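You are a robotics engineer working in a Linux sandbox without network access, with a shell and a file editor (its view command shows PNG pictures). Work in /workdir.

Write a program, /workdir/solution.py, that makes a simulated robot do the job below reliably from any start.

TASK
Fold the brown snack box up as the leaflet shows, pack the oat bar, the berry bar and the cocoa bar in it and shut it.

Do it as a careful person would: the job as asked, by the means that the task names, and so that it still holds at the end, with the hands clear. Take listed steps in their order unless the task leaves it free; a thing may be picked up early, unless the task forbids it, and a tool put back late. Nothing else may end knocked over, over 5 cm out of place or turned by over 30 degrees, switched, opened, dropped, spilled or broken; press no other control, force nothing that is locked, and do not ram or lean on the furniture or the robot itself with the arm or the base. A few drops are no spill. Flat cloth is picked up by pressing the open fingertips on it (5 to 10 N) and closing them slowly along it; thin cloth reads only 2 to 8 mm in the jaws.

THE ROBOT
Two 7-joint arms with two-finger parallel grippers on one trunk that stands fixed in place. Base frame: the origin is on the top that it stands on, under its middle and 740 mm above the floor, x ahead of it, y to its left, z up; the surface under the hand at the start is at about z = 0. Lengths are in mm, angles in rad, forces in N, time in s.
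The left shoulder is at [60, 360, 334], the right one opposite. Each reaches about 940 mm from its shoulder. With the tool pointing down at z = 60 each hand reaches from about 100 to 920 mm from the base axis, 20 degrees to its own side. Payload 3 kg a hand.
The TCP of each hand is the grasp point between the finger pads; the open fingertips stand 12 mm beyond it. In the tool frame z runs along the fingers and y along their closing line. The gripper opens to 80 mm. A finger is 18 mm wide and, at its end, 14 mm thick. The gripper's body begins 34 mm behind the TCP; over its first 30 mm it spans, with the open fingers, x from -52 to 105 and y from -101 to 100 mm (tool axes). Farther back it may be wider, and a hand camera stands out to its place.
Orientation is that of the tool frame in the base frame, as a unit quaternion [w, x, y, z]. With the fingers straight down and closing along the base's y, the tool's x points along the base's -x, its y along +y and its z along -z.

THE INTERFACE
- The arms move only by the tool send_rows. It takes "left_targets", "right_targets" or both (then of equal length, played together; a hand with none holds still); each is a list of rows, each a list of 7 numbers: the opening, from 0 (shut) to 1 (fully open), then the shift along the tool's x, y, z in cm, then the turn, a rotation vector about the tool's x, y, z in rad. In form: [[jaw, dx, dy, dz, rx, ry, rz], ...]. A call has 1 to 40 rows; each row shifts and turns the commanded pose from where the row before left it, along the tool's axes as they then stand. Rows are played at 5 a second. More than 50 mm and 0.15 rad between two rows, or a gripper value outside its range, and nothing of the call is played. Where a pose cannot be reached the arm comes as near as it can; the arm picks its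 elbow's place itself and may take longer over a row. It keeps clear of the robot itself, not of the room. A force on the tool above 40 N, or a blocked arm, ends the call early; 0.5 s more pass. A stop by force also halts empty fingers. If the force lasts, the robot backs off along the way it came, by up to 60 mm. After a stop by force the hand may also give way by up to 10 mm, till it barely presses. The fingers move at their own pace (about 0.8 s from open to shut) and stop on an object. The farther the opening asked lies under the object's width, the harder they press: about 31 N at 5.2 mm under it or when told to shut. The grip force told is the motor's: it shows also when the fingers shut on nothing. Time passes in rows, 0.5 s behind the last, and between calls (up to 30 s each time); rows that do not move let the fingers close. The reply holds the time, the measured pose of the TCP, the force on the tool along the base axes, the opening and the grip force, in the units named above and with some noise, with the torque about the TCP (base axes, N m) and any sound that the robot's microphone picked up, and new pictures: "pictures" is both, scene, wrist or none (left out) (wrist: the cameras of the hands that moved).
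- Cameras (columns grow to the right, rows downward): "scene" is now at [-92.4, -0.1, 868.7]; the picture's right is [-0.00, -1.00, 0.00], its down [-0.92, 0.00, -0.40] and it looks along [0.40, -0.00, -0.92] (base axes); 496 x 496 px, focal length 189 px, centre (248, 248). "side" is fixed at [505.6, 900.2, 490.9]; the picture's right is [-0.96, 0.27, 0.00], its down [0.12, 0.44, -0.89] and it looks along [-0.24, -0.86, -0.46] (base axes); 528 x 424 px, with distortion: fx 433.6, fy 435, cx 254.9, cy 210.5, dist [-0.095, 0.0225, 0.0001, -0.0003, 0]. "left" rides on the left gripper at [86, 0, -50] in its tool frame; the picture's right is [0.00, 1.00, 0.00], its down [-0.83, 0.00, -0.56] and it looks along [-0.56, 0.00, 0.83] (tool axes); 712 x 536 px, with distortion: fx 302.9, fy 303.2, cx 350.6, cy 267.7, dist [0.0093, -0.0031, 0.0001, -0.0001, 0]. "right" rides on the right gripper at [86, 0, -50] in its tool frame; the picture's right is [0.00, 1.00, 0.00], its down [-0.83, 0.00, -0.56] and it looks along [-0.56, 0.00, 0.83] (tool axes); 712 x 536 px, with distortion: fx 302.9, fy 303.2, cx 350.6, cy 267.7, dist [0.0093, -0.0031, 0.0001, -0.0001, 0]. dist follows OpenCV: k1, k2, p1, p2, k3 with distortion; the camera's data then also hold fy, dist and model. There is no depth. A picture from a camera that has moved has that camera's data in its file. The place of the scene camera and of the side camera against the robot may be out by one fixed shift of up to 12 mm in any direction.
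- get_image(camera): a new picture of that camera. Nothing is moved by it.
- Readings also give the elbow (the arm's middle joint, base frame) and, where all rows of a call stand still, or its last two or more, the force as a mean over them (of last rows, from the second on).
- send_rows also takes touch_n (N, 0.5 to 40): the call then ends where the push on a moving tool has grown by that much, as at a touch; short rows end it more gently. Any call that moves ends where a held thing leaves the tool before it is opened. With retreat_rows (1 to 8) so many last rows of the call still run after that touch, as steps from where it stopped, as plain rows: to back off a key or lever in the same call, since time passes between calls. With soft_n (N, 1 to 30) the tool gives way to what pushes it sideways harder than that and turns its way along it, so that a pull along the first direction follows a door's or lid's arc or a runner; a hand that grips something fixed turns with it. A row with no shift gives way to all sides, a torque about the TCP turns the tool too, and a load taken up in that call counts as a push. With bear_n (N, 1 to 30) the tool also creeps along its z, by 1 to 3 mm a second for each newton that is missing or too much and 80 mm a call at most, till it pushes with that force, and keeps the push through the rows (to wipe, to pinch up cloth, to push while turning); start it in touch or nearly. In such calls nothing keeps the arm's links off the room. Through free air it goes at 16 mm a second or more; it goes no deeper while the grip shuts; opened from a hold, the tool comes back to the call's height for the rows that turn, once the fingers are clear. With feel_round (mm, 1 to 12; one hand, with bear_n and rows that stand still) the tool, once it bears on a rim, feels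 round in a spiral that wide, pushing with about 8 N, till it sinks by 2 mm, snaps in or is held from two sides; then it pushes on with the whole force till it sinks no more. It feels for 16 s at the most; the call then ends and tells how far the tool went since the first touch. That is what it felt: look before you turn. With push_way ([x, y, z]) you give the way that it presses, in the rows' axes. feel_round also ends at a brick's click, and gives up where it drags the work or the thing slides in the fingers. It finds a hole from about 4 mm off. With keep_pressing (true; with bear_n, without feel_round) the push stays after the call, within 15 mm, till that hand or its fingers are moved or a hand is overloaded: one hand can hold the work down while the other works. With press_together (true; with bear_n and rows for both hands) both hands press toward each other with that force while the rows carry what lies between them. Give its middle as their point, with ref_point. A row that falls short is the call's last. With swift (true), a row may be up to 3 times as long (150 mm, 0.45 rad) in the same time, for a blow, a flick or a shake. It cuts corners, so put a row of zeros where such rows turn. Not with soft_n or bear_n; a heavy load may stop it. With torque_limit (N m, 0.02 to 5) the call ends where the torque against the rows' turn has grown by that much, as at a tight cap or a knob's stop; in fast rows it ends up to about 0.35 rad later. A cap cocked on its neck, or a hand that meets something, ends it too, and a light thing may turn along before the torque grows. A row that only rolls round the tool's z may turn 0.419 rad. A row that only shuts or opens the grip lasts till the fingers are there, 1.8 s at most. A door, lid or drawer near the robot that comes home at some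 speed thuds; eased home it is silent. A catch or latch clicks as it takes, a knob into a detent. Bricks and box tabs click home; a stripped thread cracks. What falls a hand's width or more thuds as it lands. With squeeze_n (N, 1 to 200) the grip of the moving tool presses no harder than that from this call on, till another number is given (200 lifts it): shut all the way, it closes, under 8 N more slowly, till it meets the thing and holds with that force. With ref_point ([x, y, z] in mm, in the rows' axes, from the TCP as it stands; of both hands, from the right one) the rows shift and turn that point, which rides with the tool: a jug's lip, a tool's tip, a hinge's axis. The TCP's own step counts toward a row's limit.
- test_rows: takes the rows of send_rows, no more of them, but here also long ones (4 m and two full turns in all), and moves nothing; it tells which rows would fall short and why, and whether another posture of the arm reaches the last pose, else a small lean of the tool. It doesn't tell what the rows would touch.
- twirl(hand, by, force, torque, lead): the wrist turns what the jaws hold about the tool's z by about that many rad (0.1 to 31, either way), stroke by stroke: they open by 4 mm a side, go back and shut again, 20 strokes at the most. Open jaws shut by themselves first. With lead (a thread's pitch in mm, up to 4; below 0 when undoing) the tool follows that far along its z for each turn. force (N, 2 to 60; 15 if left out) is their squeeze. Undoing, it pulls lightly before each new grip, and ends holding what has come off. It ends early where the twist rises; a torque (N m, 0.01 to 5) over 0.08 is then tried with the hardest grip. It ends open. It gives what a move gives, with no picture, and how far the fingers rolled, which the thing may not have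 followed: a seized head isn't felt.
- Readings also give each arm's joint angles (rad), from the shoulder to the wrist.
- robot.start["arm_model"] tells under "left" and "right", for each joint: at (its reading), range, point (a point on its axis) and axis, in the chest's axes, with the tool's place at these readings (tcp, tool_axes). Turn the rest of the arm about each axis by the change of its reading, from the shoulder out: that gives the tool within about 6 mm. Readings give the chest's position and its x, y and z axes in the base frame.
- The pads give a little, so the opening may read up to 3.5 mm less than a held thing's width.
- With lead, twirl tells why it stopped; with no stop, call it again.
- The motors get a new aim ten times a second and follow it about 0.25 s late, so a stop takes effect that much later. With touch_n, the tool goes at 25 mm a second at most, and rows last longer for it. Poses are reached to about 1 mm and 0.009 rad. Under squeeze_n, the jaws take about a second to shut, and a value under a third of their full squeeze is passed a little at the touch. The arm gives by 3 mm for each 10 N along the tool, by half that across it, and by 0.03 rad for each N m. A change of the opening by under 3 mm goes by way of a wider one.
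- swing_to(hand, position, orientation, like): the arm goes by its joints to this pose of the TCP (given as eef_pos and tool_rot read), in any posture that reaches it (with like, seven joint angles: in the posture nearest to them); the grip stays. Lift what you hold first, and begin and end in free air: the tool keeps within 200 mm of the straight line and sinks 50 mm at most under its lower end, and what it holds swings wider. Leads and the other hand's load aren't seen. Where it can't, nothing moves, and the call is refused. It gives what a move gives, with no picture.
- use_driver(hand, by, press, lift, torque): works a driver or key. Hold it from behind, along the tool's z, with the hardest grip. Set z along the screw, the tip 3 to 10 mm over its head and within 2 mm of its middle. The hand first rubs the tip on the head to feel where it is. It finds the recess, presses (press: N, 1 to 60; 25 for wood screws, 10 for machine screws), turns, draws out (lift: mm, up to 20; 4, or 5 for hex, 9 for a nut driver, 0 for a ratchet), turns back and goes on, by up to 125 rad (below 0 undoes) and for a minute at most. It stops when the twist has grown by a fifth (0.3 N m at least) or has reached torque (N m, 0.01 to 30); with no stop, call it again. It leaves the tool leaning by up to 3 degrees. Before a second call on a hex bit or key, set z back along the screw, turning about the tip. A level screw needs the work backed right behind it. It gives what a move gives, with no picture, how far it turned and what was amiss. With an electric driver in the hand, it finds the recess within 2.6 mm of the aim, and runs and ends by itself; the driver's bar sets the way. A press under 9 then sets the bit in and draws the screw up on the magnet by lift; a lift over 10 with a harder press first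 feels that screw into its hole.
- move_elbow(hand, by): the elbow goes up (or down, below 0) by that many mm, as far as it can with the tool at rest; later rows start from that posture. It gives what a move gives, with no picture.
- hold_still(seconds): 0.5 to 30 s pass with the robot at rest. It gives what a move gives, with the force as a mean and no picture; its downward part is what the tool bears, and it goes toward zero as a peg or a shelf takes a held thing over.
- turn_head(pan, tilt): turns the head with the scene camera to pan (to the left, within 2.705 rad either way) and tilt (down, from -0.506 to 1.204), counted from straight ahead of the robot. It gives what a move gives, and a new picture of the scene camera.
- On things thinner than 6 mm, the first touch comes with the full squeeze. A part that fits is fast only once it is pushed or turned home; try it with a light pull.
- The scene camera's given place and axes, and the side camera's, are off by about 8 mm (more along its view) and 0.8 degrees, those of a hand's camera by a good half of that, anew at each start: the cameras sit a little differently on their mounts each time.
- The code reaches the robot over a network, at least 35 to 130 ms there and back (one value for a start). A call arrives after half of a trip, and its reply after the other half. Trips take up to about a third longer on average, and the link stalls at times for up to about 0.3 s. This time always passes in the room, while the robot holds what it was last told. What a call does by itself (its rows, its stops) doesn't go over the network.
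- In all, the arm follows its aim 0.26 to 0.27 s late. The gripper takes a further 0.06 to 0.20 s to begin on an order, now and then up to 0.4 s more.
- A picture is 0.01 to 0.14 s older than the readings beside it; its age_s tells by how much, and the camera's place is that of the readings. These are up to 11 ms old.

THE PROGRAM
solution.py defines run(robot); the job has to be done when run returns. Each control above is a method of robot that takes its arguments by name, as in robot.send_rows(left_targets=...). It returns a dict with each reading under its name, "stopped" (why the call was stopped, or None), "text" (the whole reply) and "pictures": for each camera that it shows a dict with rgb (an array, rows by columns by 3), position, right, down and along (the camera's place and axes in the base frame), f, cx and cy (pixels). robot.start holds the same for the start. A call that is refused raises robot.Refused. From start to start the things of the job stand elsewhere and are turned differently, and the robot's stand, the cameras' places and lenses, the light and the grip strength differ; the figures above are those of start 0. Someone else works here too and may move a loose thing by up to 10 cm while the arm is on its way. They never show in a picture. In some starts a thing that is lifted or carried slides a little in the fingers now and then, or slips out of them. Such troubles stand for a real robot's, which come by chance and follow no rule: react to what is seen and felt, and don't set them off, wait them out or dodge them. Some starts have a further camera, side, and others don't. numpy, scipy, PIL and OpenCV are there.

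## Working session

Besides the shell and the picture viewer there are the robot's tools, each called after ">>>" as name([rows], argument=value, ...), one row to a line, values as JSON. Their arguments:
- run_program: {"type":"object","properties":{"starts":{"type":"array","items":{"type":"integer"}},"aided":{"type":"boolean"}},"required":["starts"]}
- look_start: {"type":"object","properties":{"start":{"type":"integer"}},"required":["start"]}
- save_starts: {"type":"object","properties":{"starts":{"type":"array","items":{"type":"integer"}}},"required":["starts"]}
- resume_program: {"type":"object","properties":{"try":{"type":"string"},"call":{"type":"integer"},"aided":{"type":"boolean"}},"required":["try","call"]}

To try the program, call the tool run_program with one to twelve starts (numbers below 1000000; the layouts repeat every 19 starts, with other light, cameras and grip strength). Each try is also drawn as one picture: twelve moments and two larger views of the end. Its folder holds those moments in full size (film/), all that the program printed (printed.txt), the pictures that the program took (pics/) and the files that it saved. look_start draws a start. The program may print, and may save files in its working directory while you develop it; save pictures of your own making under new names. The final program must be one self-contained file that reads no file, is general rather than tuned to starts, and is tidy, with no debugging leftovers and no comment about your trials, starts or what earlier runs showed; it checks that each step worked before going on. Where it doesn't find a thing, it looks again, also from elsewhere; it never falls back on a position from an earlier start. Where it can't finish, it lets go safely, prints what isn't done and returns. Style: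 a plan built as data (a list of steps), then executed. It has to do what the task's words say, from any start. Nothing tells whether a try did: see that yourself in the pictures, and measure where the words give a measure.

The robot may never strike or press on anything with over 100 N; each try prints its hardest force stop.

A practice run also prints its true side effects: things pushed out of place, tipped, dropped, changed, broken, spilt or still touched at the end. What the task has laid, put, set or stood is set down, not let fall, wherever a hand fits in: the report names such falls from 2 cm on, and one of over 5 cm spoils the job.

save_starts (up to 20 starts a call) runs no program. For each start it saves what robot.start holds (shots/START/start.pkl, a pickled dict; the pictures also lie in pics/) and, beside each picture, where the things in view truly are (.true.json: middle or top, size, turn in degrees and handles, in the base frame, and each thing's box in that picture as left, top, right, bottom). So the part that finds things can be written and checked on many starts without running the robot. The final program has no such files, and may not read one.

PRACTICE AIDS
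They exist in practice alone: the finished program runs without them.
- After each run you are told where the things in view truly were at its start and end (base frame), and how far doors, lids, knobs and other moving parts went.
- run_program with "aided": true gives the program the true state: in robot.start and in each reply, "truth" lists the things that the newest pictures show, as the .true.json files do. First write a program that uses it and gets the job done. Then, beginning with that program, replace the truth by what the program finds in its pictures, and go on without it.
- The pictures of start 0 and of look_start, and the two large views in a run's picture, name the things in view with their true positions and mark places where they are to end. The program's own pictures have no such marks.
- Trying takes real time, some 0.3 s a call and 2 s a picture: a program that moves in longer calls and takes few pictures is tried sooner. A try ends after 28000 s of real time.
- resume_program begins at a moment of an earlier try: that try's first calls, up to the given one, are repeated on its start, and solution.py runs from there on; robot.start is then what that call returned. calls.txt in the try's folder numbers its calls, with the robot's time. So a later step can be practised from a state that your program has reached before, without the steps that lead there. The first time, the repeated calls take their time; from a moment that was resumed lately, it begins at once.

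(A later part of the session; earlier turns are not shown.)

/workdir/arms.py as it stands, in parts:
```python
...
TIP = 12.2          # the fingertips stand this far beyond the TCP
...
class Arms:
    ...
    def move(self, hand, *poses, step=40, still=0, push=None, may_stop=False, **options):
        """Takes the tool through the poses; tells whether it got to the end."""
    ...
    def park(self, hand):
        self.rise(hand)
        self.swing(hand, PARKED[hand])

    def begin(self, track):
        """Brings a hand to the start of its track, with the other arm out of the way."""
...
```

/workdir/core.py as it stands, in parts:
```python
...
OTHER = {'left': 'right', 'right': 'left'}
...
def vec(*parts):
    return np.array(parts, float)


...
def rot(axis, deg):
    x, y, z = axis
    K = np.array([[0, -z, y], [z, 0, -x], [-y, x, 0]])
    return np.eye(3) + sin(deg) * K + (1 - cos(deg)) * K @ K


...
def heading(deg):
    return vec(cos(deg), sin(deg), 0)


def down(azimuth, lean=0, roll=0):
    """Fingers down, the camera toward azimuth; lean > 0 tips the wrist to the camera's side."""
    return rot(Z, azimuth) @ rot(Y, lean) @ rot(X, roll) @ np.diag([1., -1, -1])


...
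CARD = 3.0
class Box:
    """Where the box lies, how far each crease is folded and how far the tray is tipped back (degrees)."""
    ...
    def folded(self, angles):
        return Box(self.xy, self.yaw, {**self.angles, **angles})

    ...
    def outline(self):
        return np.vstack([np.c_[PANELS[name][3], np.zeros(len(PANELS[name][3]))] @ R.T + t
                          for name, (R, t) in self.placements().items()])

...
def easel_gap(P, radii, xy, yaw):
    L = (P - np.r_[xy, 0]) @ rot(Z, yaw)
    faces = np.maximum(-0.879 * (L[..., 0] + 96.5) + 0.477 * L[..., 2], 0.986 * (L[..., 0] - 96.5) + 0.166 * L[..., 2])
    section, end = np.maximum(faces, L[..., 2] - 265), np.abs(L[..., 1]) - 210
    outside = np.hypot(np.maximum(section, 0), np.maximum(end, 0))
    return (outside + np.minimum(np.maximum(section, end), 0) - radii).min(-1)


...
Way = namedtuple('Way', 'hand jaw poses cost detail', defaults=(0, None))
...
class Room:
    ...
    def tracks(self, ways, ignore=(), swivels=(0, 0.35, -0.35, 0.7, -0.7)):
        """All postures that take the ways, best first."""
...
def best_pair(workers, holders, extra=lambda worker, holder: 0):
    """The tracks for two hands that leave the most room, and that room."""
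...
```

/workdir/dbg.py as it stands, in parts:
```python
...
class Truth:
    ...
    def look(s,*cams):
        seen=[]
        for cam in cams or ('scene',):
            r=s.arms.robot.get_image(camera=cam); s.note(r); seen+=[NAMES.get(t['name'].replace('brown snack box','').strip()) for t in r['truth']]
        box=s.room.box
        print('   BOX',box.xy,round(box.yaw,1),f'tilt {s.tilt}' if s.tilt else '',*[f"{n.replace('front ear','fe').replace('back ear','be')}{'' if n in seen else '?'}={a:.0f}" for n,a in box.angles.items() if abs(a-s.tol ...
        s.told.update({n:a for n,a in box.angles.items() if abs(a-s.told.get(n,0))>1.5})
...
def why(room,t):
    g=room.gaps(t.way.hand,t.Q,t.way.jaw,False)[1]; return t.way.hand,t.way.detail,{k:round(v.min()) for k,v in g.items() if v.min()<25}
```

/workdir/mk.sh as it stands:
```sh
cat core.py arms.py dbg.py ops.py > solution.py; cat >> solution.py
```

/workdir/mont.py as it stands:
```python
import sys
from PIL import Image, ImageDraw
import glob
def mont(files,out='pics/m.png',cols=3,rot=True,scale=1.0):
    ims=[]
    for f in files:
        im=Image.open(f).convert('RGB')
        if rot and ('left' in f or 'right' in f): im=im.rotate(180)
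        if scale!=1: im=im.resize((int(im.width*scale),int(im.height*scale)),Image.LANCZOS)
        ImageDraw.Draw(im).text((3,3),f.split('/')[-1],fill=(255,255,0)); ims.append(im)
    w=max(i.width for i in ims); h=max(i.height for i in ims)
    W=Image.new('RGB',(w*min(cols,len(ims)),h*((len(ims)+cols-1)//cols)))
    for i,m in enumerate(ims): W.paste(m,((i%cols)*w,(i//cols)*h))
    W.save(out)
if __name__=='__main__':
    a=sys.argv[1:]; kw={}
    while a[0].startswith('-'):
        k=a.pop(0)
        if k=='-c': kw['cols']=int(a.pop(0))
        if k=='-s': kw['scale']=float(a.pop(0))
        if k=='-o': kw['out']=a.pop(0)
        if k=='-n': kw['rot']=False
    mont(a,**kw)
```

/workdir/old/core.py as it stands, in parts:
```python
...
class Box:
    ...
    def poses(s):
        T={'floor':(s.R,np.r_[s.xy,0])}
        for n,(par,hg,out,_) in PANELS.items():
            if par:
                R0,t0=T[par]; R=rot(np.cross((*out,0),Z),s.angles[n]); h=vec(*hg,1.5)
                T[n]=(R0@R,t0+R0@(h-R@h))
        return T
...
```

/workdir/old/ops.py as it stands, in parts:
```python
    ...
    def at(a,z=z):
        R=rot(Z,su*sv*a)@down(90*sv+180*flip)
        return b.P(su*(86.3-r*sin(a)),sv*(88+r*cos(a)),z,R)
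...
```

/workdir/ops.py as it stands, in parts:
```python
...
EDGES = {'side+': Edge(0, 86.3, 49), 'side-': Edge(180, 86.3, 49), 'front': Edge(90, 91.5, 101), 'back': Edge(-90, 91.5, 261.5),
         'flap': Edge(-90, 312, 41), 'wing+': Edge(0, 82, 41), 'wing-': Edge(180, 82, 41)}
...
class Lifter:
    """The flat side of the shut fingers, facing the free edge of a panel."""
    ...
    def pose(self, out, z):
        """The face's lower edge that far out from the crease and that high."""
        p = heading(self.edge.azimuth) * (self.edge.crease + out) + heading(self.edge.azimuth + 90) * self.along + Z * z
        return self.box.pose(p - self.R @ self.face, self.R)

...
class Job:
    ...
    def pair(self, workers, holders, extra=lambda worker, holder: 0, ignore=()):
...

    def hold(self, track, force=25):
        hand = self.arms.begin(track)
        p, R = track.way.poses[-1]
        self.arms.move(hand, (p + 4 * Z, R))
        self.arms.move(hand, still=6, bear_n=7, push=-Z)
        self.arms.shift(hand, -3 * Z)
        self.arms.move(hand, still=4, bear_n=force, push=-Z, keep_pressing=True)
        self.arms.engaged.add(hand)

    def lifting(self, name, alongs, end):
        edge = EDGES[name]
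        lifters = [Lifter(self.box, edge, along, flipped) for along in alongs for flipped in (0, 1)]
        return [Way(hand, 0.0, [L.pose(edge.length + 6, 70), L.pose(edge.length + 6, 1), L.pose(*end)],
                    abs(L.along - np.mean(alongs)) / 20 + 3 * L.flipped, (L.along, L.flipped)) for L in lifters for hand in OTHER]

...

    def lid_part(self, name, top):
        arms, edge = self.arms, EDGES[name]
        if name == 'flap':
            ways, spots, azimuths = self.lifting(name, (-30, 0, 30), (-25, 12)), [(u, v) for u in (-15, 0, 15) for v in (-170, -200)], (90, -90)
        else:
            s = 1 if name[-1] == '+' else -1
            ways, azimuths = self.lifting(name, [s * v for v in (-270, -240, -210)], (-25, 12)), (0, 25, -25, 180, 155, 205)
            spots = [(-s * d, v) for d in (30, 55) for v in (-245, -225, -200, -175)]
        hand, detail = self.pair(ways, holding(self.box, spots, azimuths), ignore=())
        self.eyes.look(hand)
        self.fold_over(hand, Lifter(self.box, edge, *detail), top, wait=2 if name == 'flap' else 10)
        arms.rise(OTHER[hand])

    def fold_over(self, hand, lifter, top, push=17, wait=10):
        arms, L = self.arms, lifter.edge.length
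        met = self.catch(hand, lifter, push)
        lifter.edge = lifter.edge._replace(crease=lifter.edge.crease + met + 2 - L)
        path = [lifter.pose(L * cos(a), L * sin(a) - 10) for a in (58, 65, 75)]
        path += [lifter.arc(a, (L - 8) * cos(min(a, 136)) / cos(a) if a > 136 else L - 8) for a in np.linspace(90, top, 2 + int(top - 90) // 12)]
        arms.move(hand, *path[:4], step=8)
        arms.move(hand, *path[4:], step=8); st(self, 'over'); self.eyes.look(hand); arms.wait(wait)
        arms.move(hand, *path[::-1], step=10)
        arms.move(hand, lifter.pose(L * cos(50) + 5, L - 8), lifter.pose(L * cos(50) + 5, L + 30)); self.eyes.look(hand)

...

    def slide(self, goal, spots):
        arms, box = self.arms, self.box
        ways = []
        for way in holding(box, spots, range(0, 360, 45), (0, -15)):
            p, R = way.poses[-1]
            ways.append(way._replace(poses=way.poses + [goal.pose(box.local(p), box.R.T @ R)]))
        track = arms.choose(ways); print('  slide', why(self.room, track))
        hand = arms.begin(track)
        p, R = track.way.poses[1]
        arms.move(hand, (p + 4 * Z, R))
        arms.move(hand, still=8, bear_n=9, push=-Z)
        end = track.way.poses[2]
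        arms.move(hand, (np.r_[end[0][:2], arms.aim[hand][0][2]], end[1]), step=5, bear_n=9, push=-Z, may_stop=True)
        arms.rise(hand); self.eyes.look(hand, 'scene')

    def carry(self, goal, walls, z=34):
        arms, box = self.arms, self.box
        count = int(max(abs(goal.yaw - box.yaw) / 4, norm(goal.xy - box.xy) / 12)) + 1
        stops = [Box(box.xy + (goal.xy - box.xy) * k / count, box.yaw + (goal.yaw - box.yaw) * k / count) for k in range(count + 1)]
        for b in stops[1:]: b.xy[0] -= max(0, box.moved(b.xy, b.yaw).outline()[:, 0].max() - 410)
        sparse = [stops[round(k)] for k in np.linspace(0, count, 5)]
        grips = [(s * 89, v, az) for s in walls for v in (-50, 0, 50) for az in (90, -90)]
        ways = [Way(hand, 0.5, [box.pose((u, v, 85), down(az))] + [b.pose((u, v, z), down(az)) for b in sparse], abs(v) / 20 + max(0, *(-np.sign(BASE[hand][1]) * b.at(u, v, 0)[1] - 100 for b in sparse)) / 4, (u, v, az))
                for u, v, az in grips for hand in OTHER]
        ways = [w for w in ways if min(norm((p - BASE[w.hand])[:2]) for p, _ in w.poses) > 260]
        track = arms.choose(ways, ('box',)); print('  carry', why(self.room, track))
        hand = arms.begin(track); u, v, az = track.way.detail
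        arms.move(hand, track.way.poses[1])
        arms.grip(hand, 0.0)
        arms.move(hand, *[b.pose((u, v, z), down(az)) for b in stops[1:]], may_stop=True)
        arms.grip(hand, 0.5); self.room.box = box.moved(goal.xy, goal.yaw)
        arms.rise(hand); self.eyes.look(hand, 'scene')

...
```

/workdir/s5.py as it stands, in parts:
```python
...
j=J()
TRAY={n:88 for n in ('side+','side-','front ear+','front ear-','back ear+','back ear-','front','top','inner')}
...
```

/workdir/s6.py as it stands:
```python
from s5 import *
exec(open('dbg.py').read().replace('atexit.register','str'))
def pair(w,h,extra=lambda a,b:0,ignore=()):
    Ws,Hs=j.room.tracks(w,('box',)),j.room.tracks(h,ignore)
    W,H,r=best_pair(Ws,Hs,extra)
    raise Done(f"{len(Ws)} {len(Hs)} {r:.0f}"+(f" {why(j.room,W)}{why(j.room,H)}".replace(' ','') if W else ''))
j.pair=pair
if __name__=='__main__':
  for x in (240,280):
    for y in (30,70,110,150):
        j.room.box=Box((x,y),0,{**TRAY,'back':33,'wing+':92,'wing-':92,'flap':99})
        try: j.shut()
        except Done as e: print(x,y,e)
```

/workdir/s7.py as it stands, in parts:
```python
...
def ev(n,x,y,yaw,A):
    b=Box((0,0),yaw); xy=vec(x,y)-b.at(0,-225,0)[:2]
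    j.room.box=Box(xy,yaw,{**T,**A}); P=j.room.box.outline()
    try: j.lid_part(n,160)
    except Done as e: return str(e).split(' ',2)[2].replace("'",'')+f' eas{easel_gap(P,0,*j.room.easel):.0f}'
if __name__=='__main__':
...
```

>>> resume_program(try="runs/066_start8", call=328, aided=true)

```text
start 8: the program crashed; ended at 555 s after 32 calls; force stops 0; side effects: none; picture: runs/076_start8/film.png
truly, at the start (base frame, mm): brown snack box middle [180.0, -29.0, 2.0], turned -177.0 degrees; oat bar middle [523.0, 417.0, 10.0], turned -24.0 degrees; brown snack box inside top [180.0, -30.0, 3.0], turned -177.0 degrees; berry bar middle [302.0, 453.0, 10.0], turned 119.0 degrees; cocoa bar middle [376.0, -563.0, 10.0], turned -75.0 degrees; battery pack middle [500.0, 270.0, 13.0], turned -168.0 degrees; leaflet middle [415.0, -79.0, 133.0], turned -89.0 degrees; charging chart middle [761.0, -50.0, 133.0], turned 90.0 degrees; brown snack box left back ear middle [297.0, -137.0, 2.0], turned to 0.0 degrees (shut 90.0, open 0.0); brown snack box left lid wing middle [294.0, -251.0, 2.0], turned to 0.0 degrees (shut 90.0, open 0.0); brown snack box left side middle [290.0, -22.0, 2.0], turned to 0.0 degrees (shut 90.0, open 0.0); brown snack box left front ear middle [283.0, 95.0, 2.0], turned to -0.0 degrees (shut 90.0, open 0.0)
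truly, at the end (base frame, mm): brown snack box middle [282.0, 15.0, 2.0], turned -178.0 degrees; oat bar middle [523.0, 417.0, 10.0], turned -24.0 degrees; brown snack box inside top [282.0, 13.0, 3.0], turned -178.0 degrees; berry bar middle [302.0, 453.0, 10.0], turned 119.0 degrees; cocoa bar middle [376.0, -563.0, 10.0], turned -75.0 degrees; brown snack box left back ear middle [346.0, -73.0, 25.0], turned to 85.8 degrees (shut 90.0, open 0.0); brown snack box left side middle [369.0, 18.0, 25.0], turned to 89.1 degrees (shut 90.0, open 0.0); brown snack box back wall middle [286.0, -95.0, 16.0], turned to 37.7 degrees (shut 90.0, open 0.0); brown snack box lid middle [289.0, -183.0, 83.0], turned to -0.4 degrees (shut 90.0, open 0.0); brown snack box wall top middle [279.0, 103.0, 49.0], turned to 84.6 degrees (shut 90.0, open 0.0); brown snack box right back ear middle [225.0, -78.0, 25.0], turned to 84.7 degrees (shut 90.0, open 0.0); brown snack box left lid wing middle [390.0, -181.0, 85.0], turned to 0.2 degrees (shut 90.0, open 0.0); brown snack box right side middle [195.0, 12.0, 25.0], turned to 89.2 degrees (shut 90.0, open 0.0); brown snack box inner wall middle [279.0, 100.0, 26.0], turned to 94.5 degrees (shut 90.0, open 0.0); brown snack box front wall middle [278.0, 107.0, 25.0], turned to 89.4 degrees (shut 90.0, open 0.0); brown snack box right front ear middle [221.0, 101.0, 25.0], turned to 89.6 degrees (shut 90.0, open 0.0)
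truly, parts that move: brown snack box left back ear turns from 90 (shut) to 0 (open) degrees: 0 at the start, 0 to 89.4 on the way, 85.8 at the end; brown snack box left lid wing turns from 90 (shut) to 0 (open) degrees: 0 at the start, 0 to 0.2 on the way, 0.2 at the end; brown snack box left side turns from 90 (shut) to 0 (open) degrees: 0 at the start, 0 to 89.1 on the way, 89.1 at the end; brown snack box left front ear turns from 90 (shut) to 0 (open) degrees: -0 at the start, -0 to -0 on the way, -0 at the end; brown snack box back wall turns from 90 (shut) to 0 (open) degrees: -0.1 at the start, -0.1 to 88.4 on the way, 37.7 at the end; brown snack box wall top turns from 90 (shut) to 0 (open) degrees: 86.1 at the start, 84.6 to 87.2 on the way, 84.6 at the end; brown snack box right back ear turns from 90 (shut) to 0 (open) degrees: 85 at the start, 84.5 to 89.4 on the way, 84.7 at the end; brown snack box inner wall turns from 90 (shut) to 0 (open) degrees: 93 at the start, 93 to 95.1 on the way, 94.5 at the end
   BOX [289.8 -58. ] 0.0  side+=89 side-=89 fe+?=90 fe-?=90 be+=86 be-=85 front=89 top=86 inner=93
  carry ('left', (-89, 0, 90), {})
   BOX [284.4  26.5] 0.3 
  tip ('left', (30, 180), {})
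 | l [30.  88.9 35.9] F [0.4 0.3 0.6] w 9.3 | r [  43.6 -405.1  359.9] F [-0.  -0.6 -0.9] w 79.7
 | l [ 30.1  12.2 153.7] F [-0.4 -0.4  2.1] w 9.3 | r [  43.6 -405.1  359.9] F [0.  0.2 0.3] w 79.7
   BOX [283.6  20.5] 1.0 tilt 42 floor?=42 back=36 lid=7
 | l [  30.9 -126.3  182.1] F [ 1.9 -1.3  6.7] w 9.3 | r [  39.5 -399.3  360. ] F [-0.5  0.4 -0.2] w 79.7
   BOX [282.9  14.3] 2.0 tilt 88 floor?=88 be+=89 be-=89 back=88 lid=-0
   BOX [281.6  14.8] 2.1  floor?=0 be+=86 be-=85 back=38
   BOX [281.6  14.8] 2.1 
Traceback (most recent call last):
  File "solution.py", line 923, in run
    j.slide(Box((280,245),0),[(u,v) for u in (-15,15) for v in (-200,-225,-250)])
    ~~~~~~~^^^^^^^^^^^^^^^^^^^^^^^^^^^^^^^^^^^^^^^^^^^^^^^^^^^^^^^^^^^^^^^^^^^^^^
  File "solution.py", line 776, in slide
    track = arms.choose(ways); print('  slide', why(self.room, track))
  File "solution.py", line 551, in choose
    raise Trouble('no room for a hand')
<run_path>.Trouble: no room for a hand
real 58 {'get_image': [12, 14.7], 'send_rows': [15, 25.0], 'swing_to': [3, 5.0], 'hold_still': [2, 11.4]}
```

```bash
cd /workdir; python3 - <<'E'
s=open('ops.py').read()
i=s.index("    def slide(self"); k=s.index("    def carry(self,")
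s=s[:i]+s[k:]
i=s.index("    def lid_part(self"); k=s.index("    def fold_over(self,")
s=s[:i]+'''    def lid_ways(self, name):
        box, raised = self.box, self.box.angles['back'] - self.box.angles['floor']
        if name == 'flap':
            ways, spots, azimuths = self.lifting(name, (-30, 0, 30), (-15, 25)), [(u, v) for u in (-15, 0, 15) for v in (-180, -205)], (90, -90)
        else:
            s = 1 if name[-1] == '+' else -1
            ways, azimuths = self.lifting(name, [s * v for v in (-270, -240, -210)], (-25, 12)), (0, 25, -25, 180, 155, 205)
            spots = [(-s * d, v) for d in (30, 55) for v in (-245, -225)]
        def on_lid(u, v, R, angle, above=0):
            T, pivot = rot(X, -angle), vec(0, -91.5, 0)
            R = rot(X, -angle * 0.6) @ R
            p = pivot + T @ (vec(u, v, CARD) - pivot) - R[:, 2] * TIP
            p[2] += above + 54 * abs(R[:, 1] @ T[:, 2])
            return box.pose(p, R)
        holders = [Way(hand, 1.0, [on_lid(u, v, R, raised, 25), on_lid(u, v, R, raised), on_lid(u, v, R, raised / 2), on_lid(u, v, R, 0)], abs(lean) / 10, (u, v, az, lean))
                   for u, v in spots for az in azimuths for lean in (0, -15, -30) for R in [down(az, lean)] for hand in OTHER]
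        return ways, holders

    def lid_part(self, name, top):
        arms, edge = self.arms, EDGES[name]
        ways, holders = self.lid_ways(name)
        worker, holder, room = best_pair(self.room.tracks(ways, ('box',)), self.room.tracks(holders, ('box',)), lambda w, h: 0 if name == 'flap' else max(0, abs(abs(w.detail[0]) + h.detail[1]) - 20) / 3)
        print('  pair', round(room), why(self.room, worker), why(self.room, holder))
        other = arms.begin(holder)
        arms.move(other, *holder.way.poses[1:-1], step=20)
        self.hold(holder, False); self.eyes.look(other, 'scene')
        hand = arms.begin(worker)
        self.eyes.look(hand)
        self.fold_over(hand, Lifter(self.box, edge, *worker.way.detail), top, wait=2 if name == 'flap' else 10)
        p, R = arms.aim[hand]
        arms.move(hand, (p + 30 * Z + 10 * self.box.R @ heading(edge.azimuth), R))
        arms.park(hand)
        arms.move(other, *holder.way.poses[-2::-1], step=20); arms.engaged.discard(other); self.eyes.look(other, 'scene')

'''+s[k:]
s=s.replace("""    def hold(self, track, force=25):
        hand = self.arms.begin(track)
""","""    def hold(self, track, begin=True, force=25):
        hand = self.arms.begin(track) if begin else track.way.hand
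""")
open('ops.py','w').write(s)
E
sh mk.sh </dev/null; cat s5.py; cat > s8.py <<'E'
from s6 import *
T={**TRAY,'back':38}
def ev(n,x,y,yaw,A):
    b=Box((0,0),yaw); xy=vec(x,y)-b.at(0,-225,0)[:2]
    j.room.box=Box(xy,yaw,{**T,**A}); P=np.r_[j.room.box.outline(),j.room.box.folded({'floor':32,'back':32}).outline()]
    try: pair(*j.lid_ways(n),ignore=('box',))
    except Done as e: return str(e).replace("'",'')+f' eas{easel_gap(P,0,*j.room.easel):.0f}'
if __name__=='__main__':
  for n,A,S in (('flap',{},[(x,y,0) for x in (250,280) for y in (-20,20)]),
              ('wing+',{},[(x,y,0) for x in (232,250) for y in (-80,-40,0)]),
              ('wing-',{},[(x,y,0) for x in (284,) for y in (-80,-40,0,40)]+[(210,y,-90) for y in (0,-40)])):
    for s in S: print(n,s,ev(n,*s,A),flush=True)
E
time python3 s8.py
```

```text
exec(open('core.py').read()+open('arms.py').read()+open('ops.py').read())
class Done(Exception): pass
class J(Job):
    def __init__(s): s.room=Room(); s.room.easel=(vec(512,-60),0); s.arms=None
    def pair(s,w,h,extra=lambda a,b:0,ignore=()):
        W,H,r=best_pair(s.room.tracks(w,('box',)),s.room.tracks(h,ignore),extra)
        raise Done(f"{r:.0f}"+(f" {W.way.hand[0]}{W.way.detail}{H.way.detail}".replace(' ','') if W else ''))
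j=J()
TRAY={n:88 for n in ('side+','side-','front ear+','front ear-','back ear+','back ear-','front','top','inner')}
if __name__=='__main__':
 for n,A in (('wing+',{}),('wing-',{'wing+':92}),('flap',{'wing+':92,'wing-':92})):
  for x in (255,280):
    out=[]
    for y in (120,160,200,240):
        j.room.box=Box((x,y),0,{**TRAY,**A})
        try: j.lid_part(n,160)
        except Done as e: out.append(f'{y}:{e}')
    print(n,x,*out,sep=' | ',flush=True)
flap (250, -20, 0) 28 220 5(right,(30,0),{joints:5,box:-24})(left,(-15,-180,90,0),{box:-14}) eas37
flap (250, 20, 0) 45 236 16(right,(30,0),{joints:16,box:-24})(left,(-15,-180,90,0),{box:-14}) eas37
flap (280, -20, 0) 32 241 12(right,(30,0),{joints:12,box:-24})(left,(-15,-180,90,0),{box:-14}) eas11
flap (280, 20, 0) 49 246 28(right,(30,0),{box:-25})(left,(-15,-180,90,0),{box:-14}) eas11
wing+ (232, -80, 0) 30 620 22(right,(-270,1),{box:-28,easel:23})(left,(-55,-225,0,-30),{mast:22,box:-17}) eas53
wing+ (232, -40, 0) 30 563 15(right,(-270,1),{box:-28,easel:23})(left,(-30,-225,-25,-30),{box:-18}) eas53
wing+ (232, 0, 0) 30 490 15(right,(-270,1),{box:-28,easel:23})(left,(-30,-225,-25,-30),{box:-17}) eas53
wing+ (250, -80, 0) 30 642 7(right,(-270,1),{box:-28,easel:7})(left,(-55,-245,0,-30),{box:-26}) eas37
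wing+ (250, -40, 0) 30 577 7(right,(-270,1),{box:-28,easel:7})(left,(-55,-225,155,0),{box:-15}) eas37
wing+ (250, 0, 0) 30 524 7(left,(-240,1),{box:-17,easel:7})(right,(-55,-225,25,-15),{box:-17}) eas37
wing- (284, -80, 0) 42 688 12(left,(240,0),{mast:23,box:-17})(right,(55,-245,205,-30),{box:-16,easel:12}) eas7
wing- (284, -40, 0) 43 677 15(right,(210,1),{box:-15})(left,(30,-245,180,-30),{box:-29}) eas7
wing- (284, 0, 0) 22 639 15(right,(210,1),{mast:17,box:-15})(left,(30,-245,180,-30),{box:-29}) eas7
wing- (284, 40, 0) 35 599 11(right,(210,0),{mast:11,box:-15})(left,(30,-245,180,-30),{box:-29}) eas7
wing- (210, 0, -90) 24 487 1(left,(210,0),{joints:1,box:-15})(right,(30,-225,0,0),{box:-15}) eas-86
wing- (210, -40, -90) 34 504 16(left,(210,0),{joints:16,box:-15})(right,(55,-245,-25,0),{joints:22,box:-14}) eas-86
real	0m35.093s
user	0m26.135s
sys	0m4.407s
```

```bash
cd /workdir; tail -2 runs/076_start8/calls.txt; sh mk.sh <<'E'
def run(robot):
    j=Job(robot); a=j.arms
    j.room.box=Box(angles={'side-':88,'front ear-':90,'front ear+':90,'back ear-':85})
    j.eyes.look('scene','left','right')
    j.carry(Box((280,235),0),(1,-1))
    j.lid_part('flap',108)
    j.carry(Box((240,195),0),(1,-1))
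    j.lid_part('wing+',157)
    j.carry(Box((300,205),0),(1,-1))
    j.lid_part('wing-',157)
E
```

```text
359 555.2 s hold_still
360 555.3 s get_image
```

>>> resume_program(try="runs/076_start8", call=360, aided=true)

```text
start 8: the program ran to its end; ended at 769 s after 140 calls; force stops 0; side effects: none; picture: runs/077_start8/film.png
truly, at the start (base frame, mm): brown snack box middle [180.0, -29.0, 2.0], turned -177.0 degrees; oat bar middle [523.0, 417.0, 10.0], turned -24.0 degrees; brown snack box inside top [180.0, -30.0, 3.0], turned -177.0 degrees; berry bar middle [302.0, 453.0, 10.0], turned 119.0 degrees; cocoa bar middle [376.0, -563.0, 10.0], turned -75.0 degrees; battery pack middle [500.0, 270.0, 13.0], turned -168.0 degrees; leaflet middle [415.0, -79.0, 133.0], turned -89.0 degrees; charging chart middle [761.0, -50.0, 133.0], turned 90.0 degrees; brown snack box left back ear middle [297.0, -137.0, 2.0], turned to 0.0 degrees (shut 90.0, open 0.0); brown snack box left lid wing middle [294.0, -251.0, 2.0], turned to 0.0 degrees (shut 90.0, open 0.0); brown snack box left side middle [290.0, -22.0, 2.0], turned to 0.0 degrees (shut 90.0, open 0.0); brown snack box left front ear middle [283.0, 95.0, 2.0], turned to -0.0 degrees (shut 90.0, open 0.0)
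truly, at the end (base frame, mm): brown snack box middle [302.0, 200.0, 2.0], turned -177.0 degrees; oat bar middle [523.0, 417.0, 10.0], turned -24.0 degrees; brown snack box inside top [302.0, 198.0, 3.0], turned -177.0 degrees; berry bar middle [302.0, 453.0, 10.0], turned 119.0 degrees; cocoa bar middle [376.0, -563.0, 10.0], turned -75.0 degrees; brown snack box left lid wing middle [395.0, 1.0, 82.0], turned to 88.5 degrees (shut 90.0, open 0.0); brown snack box lid middle [313.0, -9.0, 64.0], turned to -2.0 degrees (shut 90.0, open 0.0); brown snack box lid flap middle [317.0, -87.0, 123.0], turned to 58.5 degrees (shut 90.0, open 0.0); brown snack box right lid wing middle [231.0, -8.0, 82.0], turned to 90.4 degrees (shut 90.0, open 0.0); brown snack box left back ear middle [367.0, 113.0, 25.0], turned to 85.6 degrees (shut 90.0, open 0.0); brown snack box back wall middle [308.0, 88.0, 13.0], turned to 29.3 degrees (shut 90.0, open 0.0); brown snack box right back ear middle [246.0, 106.0, 25.0], turned to 84.4 degrees (shut 90.0, open 0.0); brown snack box left side middle [388.0, 205.0, 25.0], turned to 89.7 degrees (shut 90.0, open 0.0); leaflet middle [579.0, -183.0, 133.0], turned -84.0 degrees; brown snack box right side middle [215.0, 195.0, 25.0], turned to 88.9 degrees (shut 90.0, open 0.0); brown snack box wall top middle [297.0, 288.0, 49.0], turned to 84.6 degrees (shut 90.0, open 0.0)
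truly, parts that move: brown snack box left back ear turns from 90 (shut) to 0 (open) degrees: 0 at the start, 0 to 89.4 on the way, 85.6 at the end; brown snack box left lid wing turns from 90 (shut) to 0 (open) degrees: 0 at the start, 0 to 156.4 on the way, 88.5 at the end; brown snack box left side turns from 90 (shut) to 0 (open) degrees: 0 at the start, 0 to 90 on the way, 89.7 at the end; brown snack box left front ear turns from 90 (shut) to 0 (open) degrees: -0 at the start, -0 to 89.6 on the way, 89.6 at the end; brown snack box back wall turns from 90 (shut) to 0 (open) degrees: -0.1 at the start, -0.1 to 88.4 on the way, 29.3 at the end; brown snack box wall top turns from 90 (shut) to 0 (open) degrees: 86.1 at the start, 84.6 to 87.2 on the way, 84.6 at the end; brown snack box right back ear turns from 90 (shut) to 0 (open) degrees: 85 at the start, 84.4 to 89.4 on the way, 84.4 at the end; brown snack box inner wall turns from 90 (shut) to 0 (open) degrees: 93 at the start, 93 to 95.1 on the way, 94.5 at the end
   BOX [281.6  14.8] 2.1  side+=89 side-=89 fe+?=90 fe-=90 be+=86 be-=85 front=89 top=85 inner=94 back=38
  carry ('left', (89, 50, 90), {})
   swing off [-0.1, -0.01, 0.09, 0.0, -0.06, -0.01, 0.05]
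   BOX [281.2 234.6] -0.2 
  pair 24 ('right', (30, 0), {'joints': 24, 'box': -22}) ('left', (-15, -180, 90, 0), {'box': -13})
   BOX [281.  234.1] 0.0 tilt 31 floor?=31 back=30
   BOX [281.  234.1] 0.0 tilt 31
 edge 38.8 0.9 [  2.2 -14.6   6.7] up [33.1 20.8] [  0.6 -12.2   2.7]
   BOX [281.  234.1] 0.0 tilt 31 flap=9
 edge 38.0 0.9 [  3.4 -16.4   7.9] up [27.8 22.9] [  2.1 -11.4   5.1]
over | r [  28.7 -310.6   45.7] F [-0.9 -2.6 -0.6] w 0.2
   BOX [281.  234.1] 0.0 tilt 31 flap=109
   BOX [281.  234.1] 0.0 tilt 31 flap=60
   BOX [280.7 235.1] 0.1  floor?=0
  carry ('left', (89, -50, 90), {})
   BOX [242.6 193.6] 0.3  lid=-2
  pair 12 ('right', (-240, 1), {'box': -19, 'easel': 12}) ('left', (-55, -225, 25, -30), {'mast': 16, 'box': -17})
   swing off [-0.36, 0.0, 0.36, 0.0, -0.02, 0.01, 0.01]
   BOX [243.  193.3] 0.0 tilt 30 floor?=30 lid=0
   BOX [243.  193.3] 0.0 tilt 30
 edge 38.6 1.6 [16.3 -3.  -0.4] up [31.7 23.6] [11.9 -0.3  2.1]
   BOX [241.  192.3] 0.0 tilt 30 wing+=11
 edge 37.9 2.6 [17.2  1.8  2.4] up [25.3 24.3] [7.9 0.9 2.1]
over | r [  68.  -239.9   26.8] F [-2.5  0.4  5.1] w 0.2
   BOX [241.  192.3] 0.0 tilt 30 wing+=155
   BOX [241.  192.3] 0.0 tilt 30 wing+=93
   BOX [240.8 192.6] 0.5  floor?=0 lid=-2
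  carry ('left', (89, -50, 90), {})
   swing off [0.13, -0.0, -0.12, 0.0, 0.02, -0.01, -0.02]
   BOX [301.6 205.6] 0.3 
  pair 18 ('right', (270, 0), {'joints': 20, 'mast': 18, 'box': -16}) ('left', (55, -245, 180, -30), {'box': -8})
   BOX [299.4 201.2] 3.0 tilt 30 floor?=30 lid=0 wing+=89
   BOX [300.4 200.2] 3.0 tilt 30
 edge 39.1 0.8 [-15.5   1.6   6.8] up [31.4 20.6] [-9.9 -0.3  0.1]
   BOX [302.4 199.2] 3.0 tilt 30 wing-=7
 edge 36.4 1.1 [-18.9   1.7   9.8] up [28.1 20.9] [-12.   -1.3   2.7]
over | r [ -66.  -267.2   28.7] F [1.8 2.2 5.6] w 0.2
   BOX [302.4 198.2] 3.0 tilt 30 wing-=151
   BOX [302.4 198.2] 3.0 tilt 30 wing-=90
   BOX [301.7 199.8] 3.3  floor?=0 lid=-2
real 349 {'get_image': [33, 41.1], 'swing_to': [23, 60.5], 'send_rows': [81, 154.2], 'hold_still': [3, 24.6]}
```

```bash
cd /workdir; ls runs/077_start8/pics/*scene.png runs/066_start8/pics/*scene.png runs/075_start8/pics/*scene.png; tail -2 runs/077_start8/calls.txt; python3 mont.py -c 3 $(ls runs/077_start8/pics/*scene.png | sed -n '1p;3p;5p;7p;8p;10p')
```

```text
runs/066_start8/pics/358_scene.png
runs/066_start8/pics/377_scene.png
runs/075_start8/pics/380_scene.png
runs/075_start8/pics/381_scene.png
runs/075_start8/pics/395_scene.png
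runs/077_start8/pics/414_scene.png
runs/077_start8/pics/415_scene.png
runs/077_start8/pics/425_scene.png
runs/077_start8/pics/434_scene.png
runs/077_start8/pics/460_scene.png
runs/077_start8/pics/469_scene.png
runs/077_start8/pics/478_scene.png
runs/077_start8/pics/503_scene.png
runs/077_start8/pics/513_scene.png
runs/077_start8/pics/522_scene.png
runs/077_start8/pics/557_scene.png
499 768.7 s get_image
500 768.8 s get_image
```

View /workdir/pics/m.png

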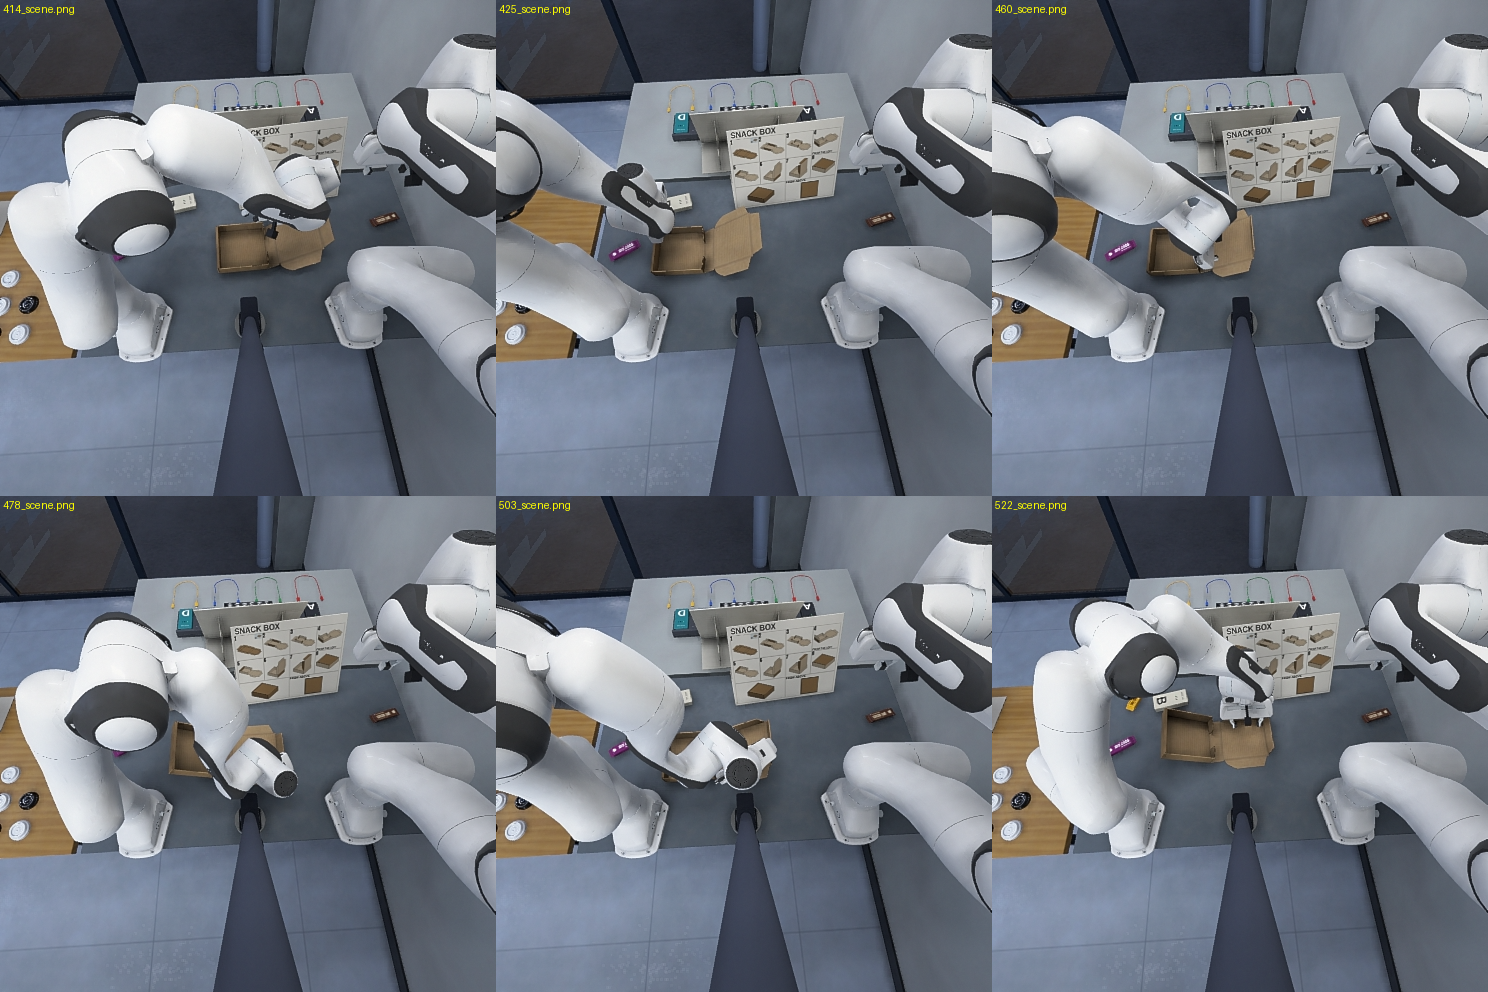

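```bash
cd /workdir; for r in 041 056 057 060 062 065 066; do ls runs/${r}_start8/pics/*scene.png | sed -n '1p;$p'; done 2>&1 | tr '\n' ' '; python3 mont.py -c 4 -s 0.75 $(for r in 041 057 060 066; do ls runs/${r}_start8/pics/*scene.png | sed -n '1p;$p'; done); tail -12 runs/041_start8/solution.py
```

```text
runs/041_start8/pics/000_scene.png runs/041_start8/pics/012_scene.png runs/056_start8/pics/193_scene.png runs/056_start8/pics/246_scene.png runs/057_start8/pics/250_scene.png runs/057_start8/pics/296_scene.png runs/060_start8/pics/016_scene.png runs/060_start8/pics/127_scene.png runs/062_start8/pics/132_scene.png runs/062_start8/pics/132_scene.png runs/065_start8/pics/301_scene.png runs/065_start8/pics/361_scene.png runs/066_start8/pics/358_scene.png runs/066_start8/pics/377_scene.png     b.grip(h,0.4); b.reach(h,*way); b.go(h,at(0)); b.grip(h,0); b.st('ear')
    b.go(h,*path); b.st('rolled'); b.bx(h); b.last=b.r.hold_still(seconds=10)
    b.go(h,*path[::-1][:9]); b.grip(h,0.25); b.rise(h); b.bx(h)
def run(robot):
    b=Bot(robot); b.bx()
    slide_leaflet(b,'right',np.array([512.,-200]),0)
    drag(b,'right',50,0,-90,vec(222,125)-b.box.xy)
    lift_wall(b,'left','side+',0,35,86.3,49,136,-60,0)
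    carry(b,'right',88,50,-90,Box((205,-30),-90))
    lift_wall(b,'left','side-',180,-65,86.3,49,136,-55,-35)
    carry(b,'right',88,50,-90,Box((285,-60),0))
    b.bx()
```

View /workdir/pics/m.png

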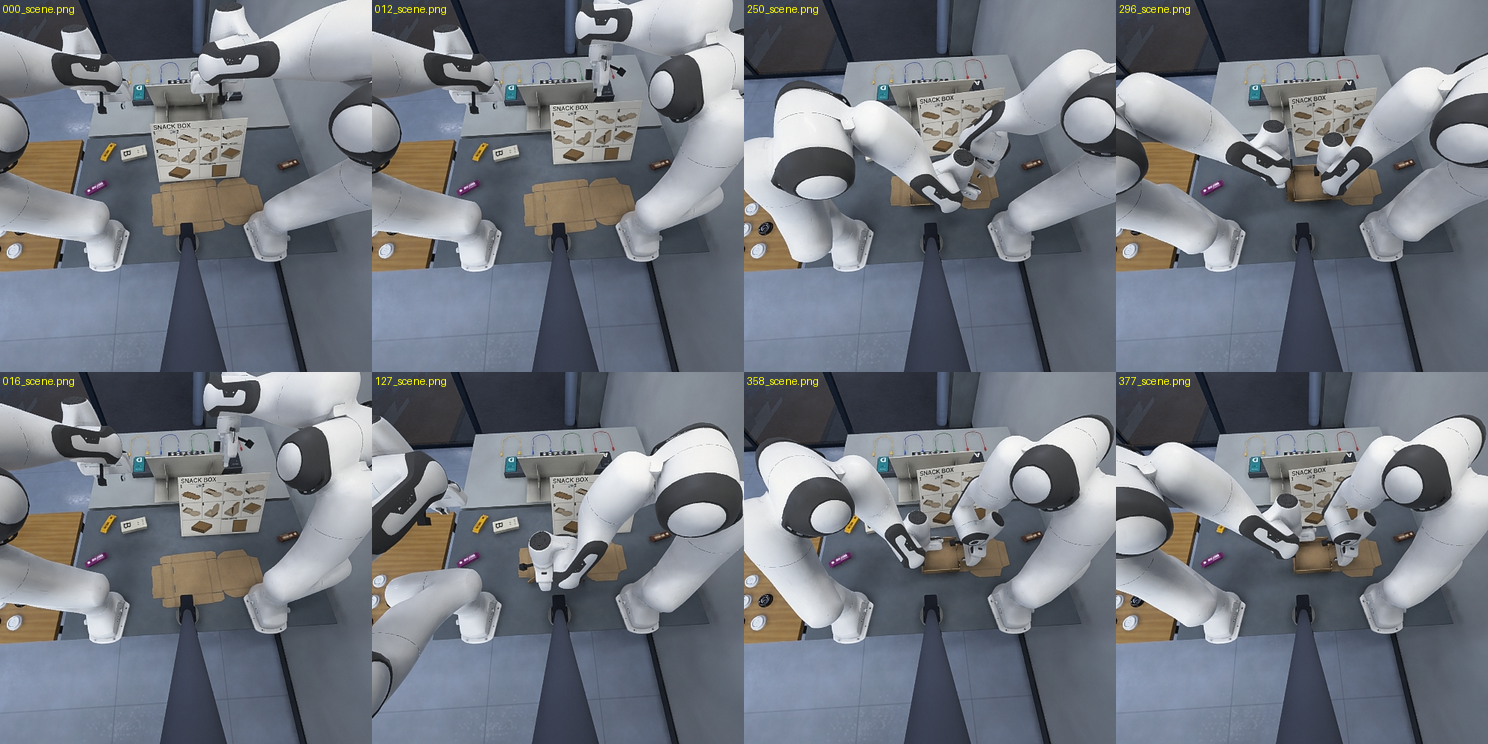

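```bash
cd /workdir; python3 - <<'E'
import glob
from PIL import Image, ImageDraw
fs=sorted(glob.glob('runs/041_start8/pics/012_scene.png')+glob.glob('runs/05[0-6]_start8/pics/*scene.png')[:0]+glob.glob('runs/04[6-9]_start8/pics/*scene.png')[:0]+glob.glob('runs/057_start8/pics/*scene.png')[:1]+glob.glob('runs/07[56]_start8/pics/*scene.png')+glob.glob('runs/071_start8/pics/*scene.png')[:2]+['runs/077_start8/pics/425_scene.png'])
W=Image.new('RGB',(1400,1000))
for i,f in enumerate(fs[:20]):
    im=Image.open(f).crop((170,70,400,260)).resize((280,231)); ImageDraw.Draw(im).text((2,2),f[5:8]+f[-14:-10],fill='yellow'); W.paste(im,(i%5*280,i//5*231))
W.crop((0,0,1400,231*((len(fs)+4)//5))).save('pics/m.png')
E
```

```text
(no output)
```

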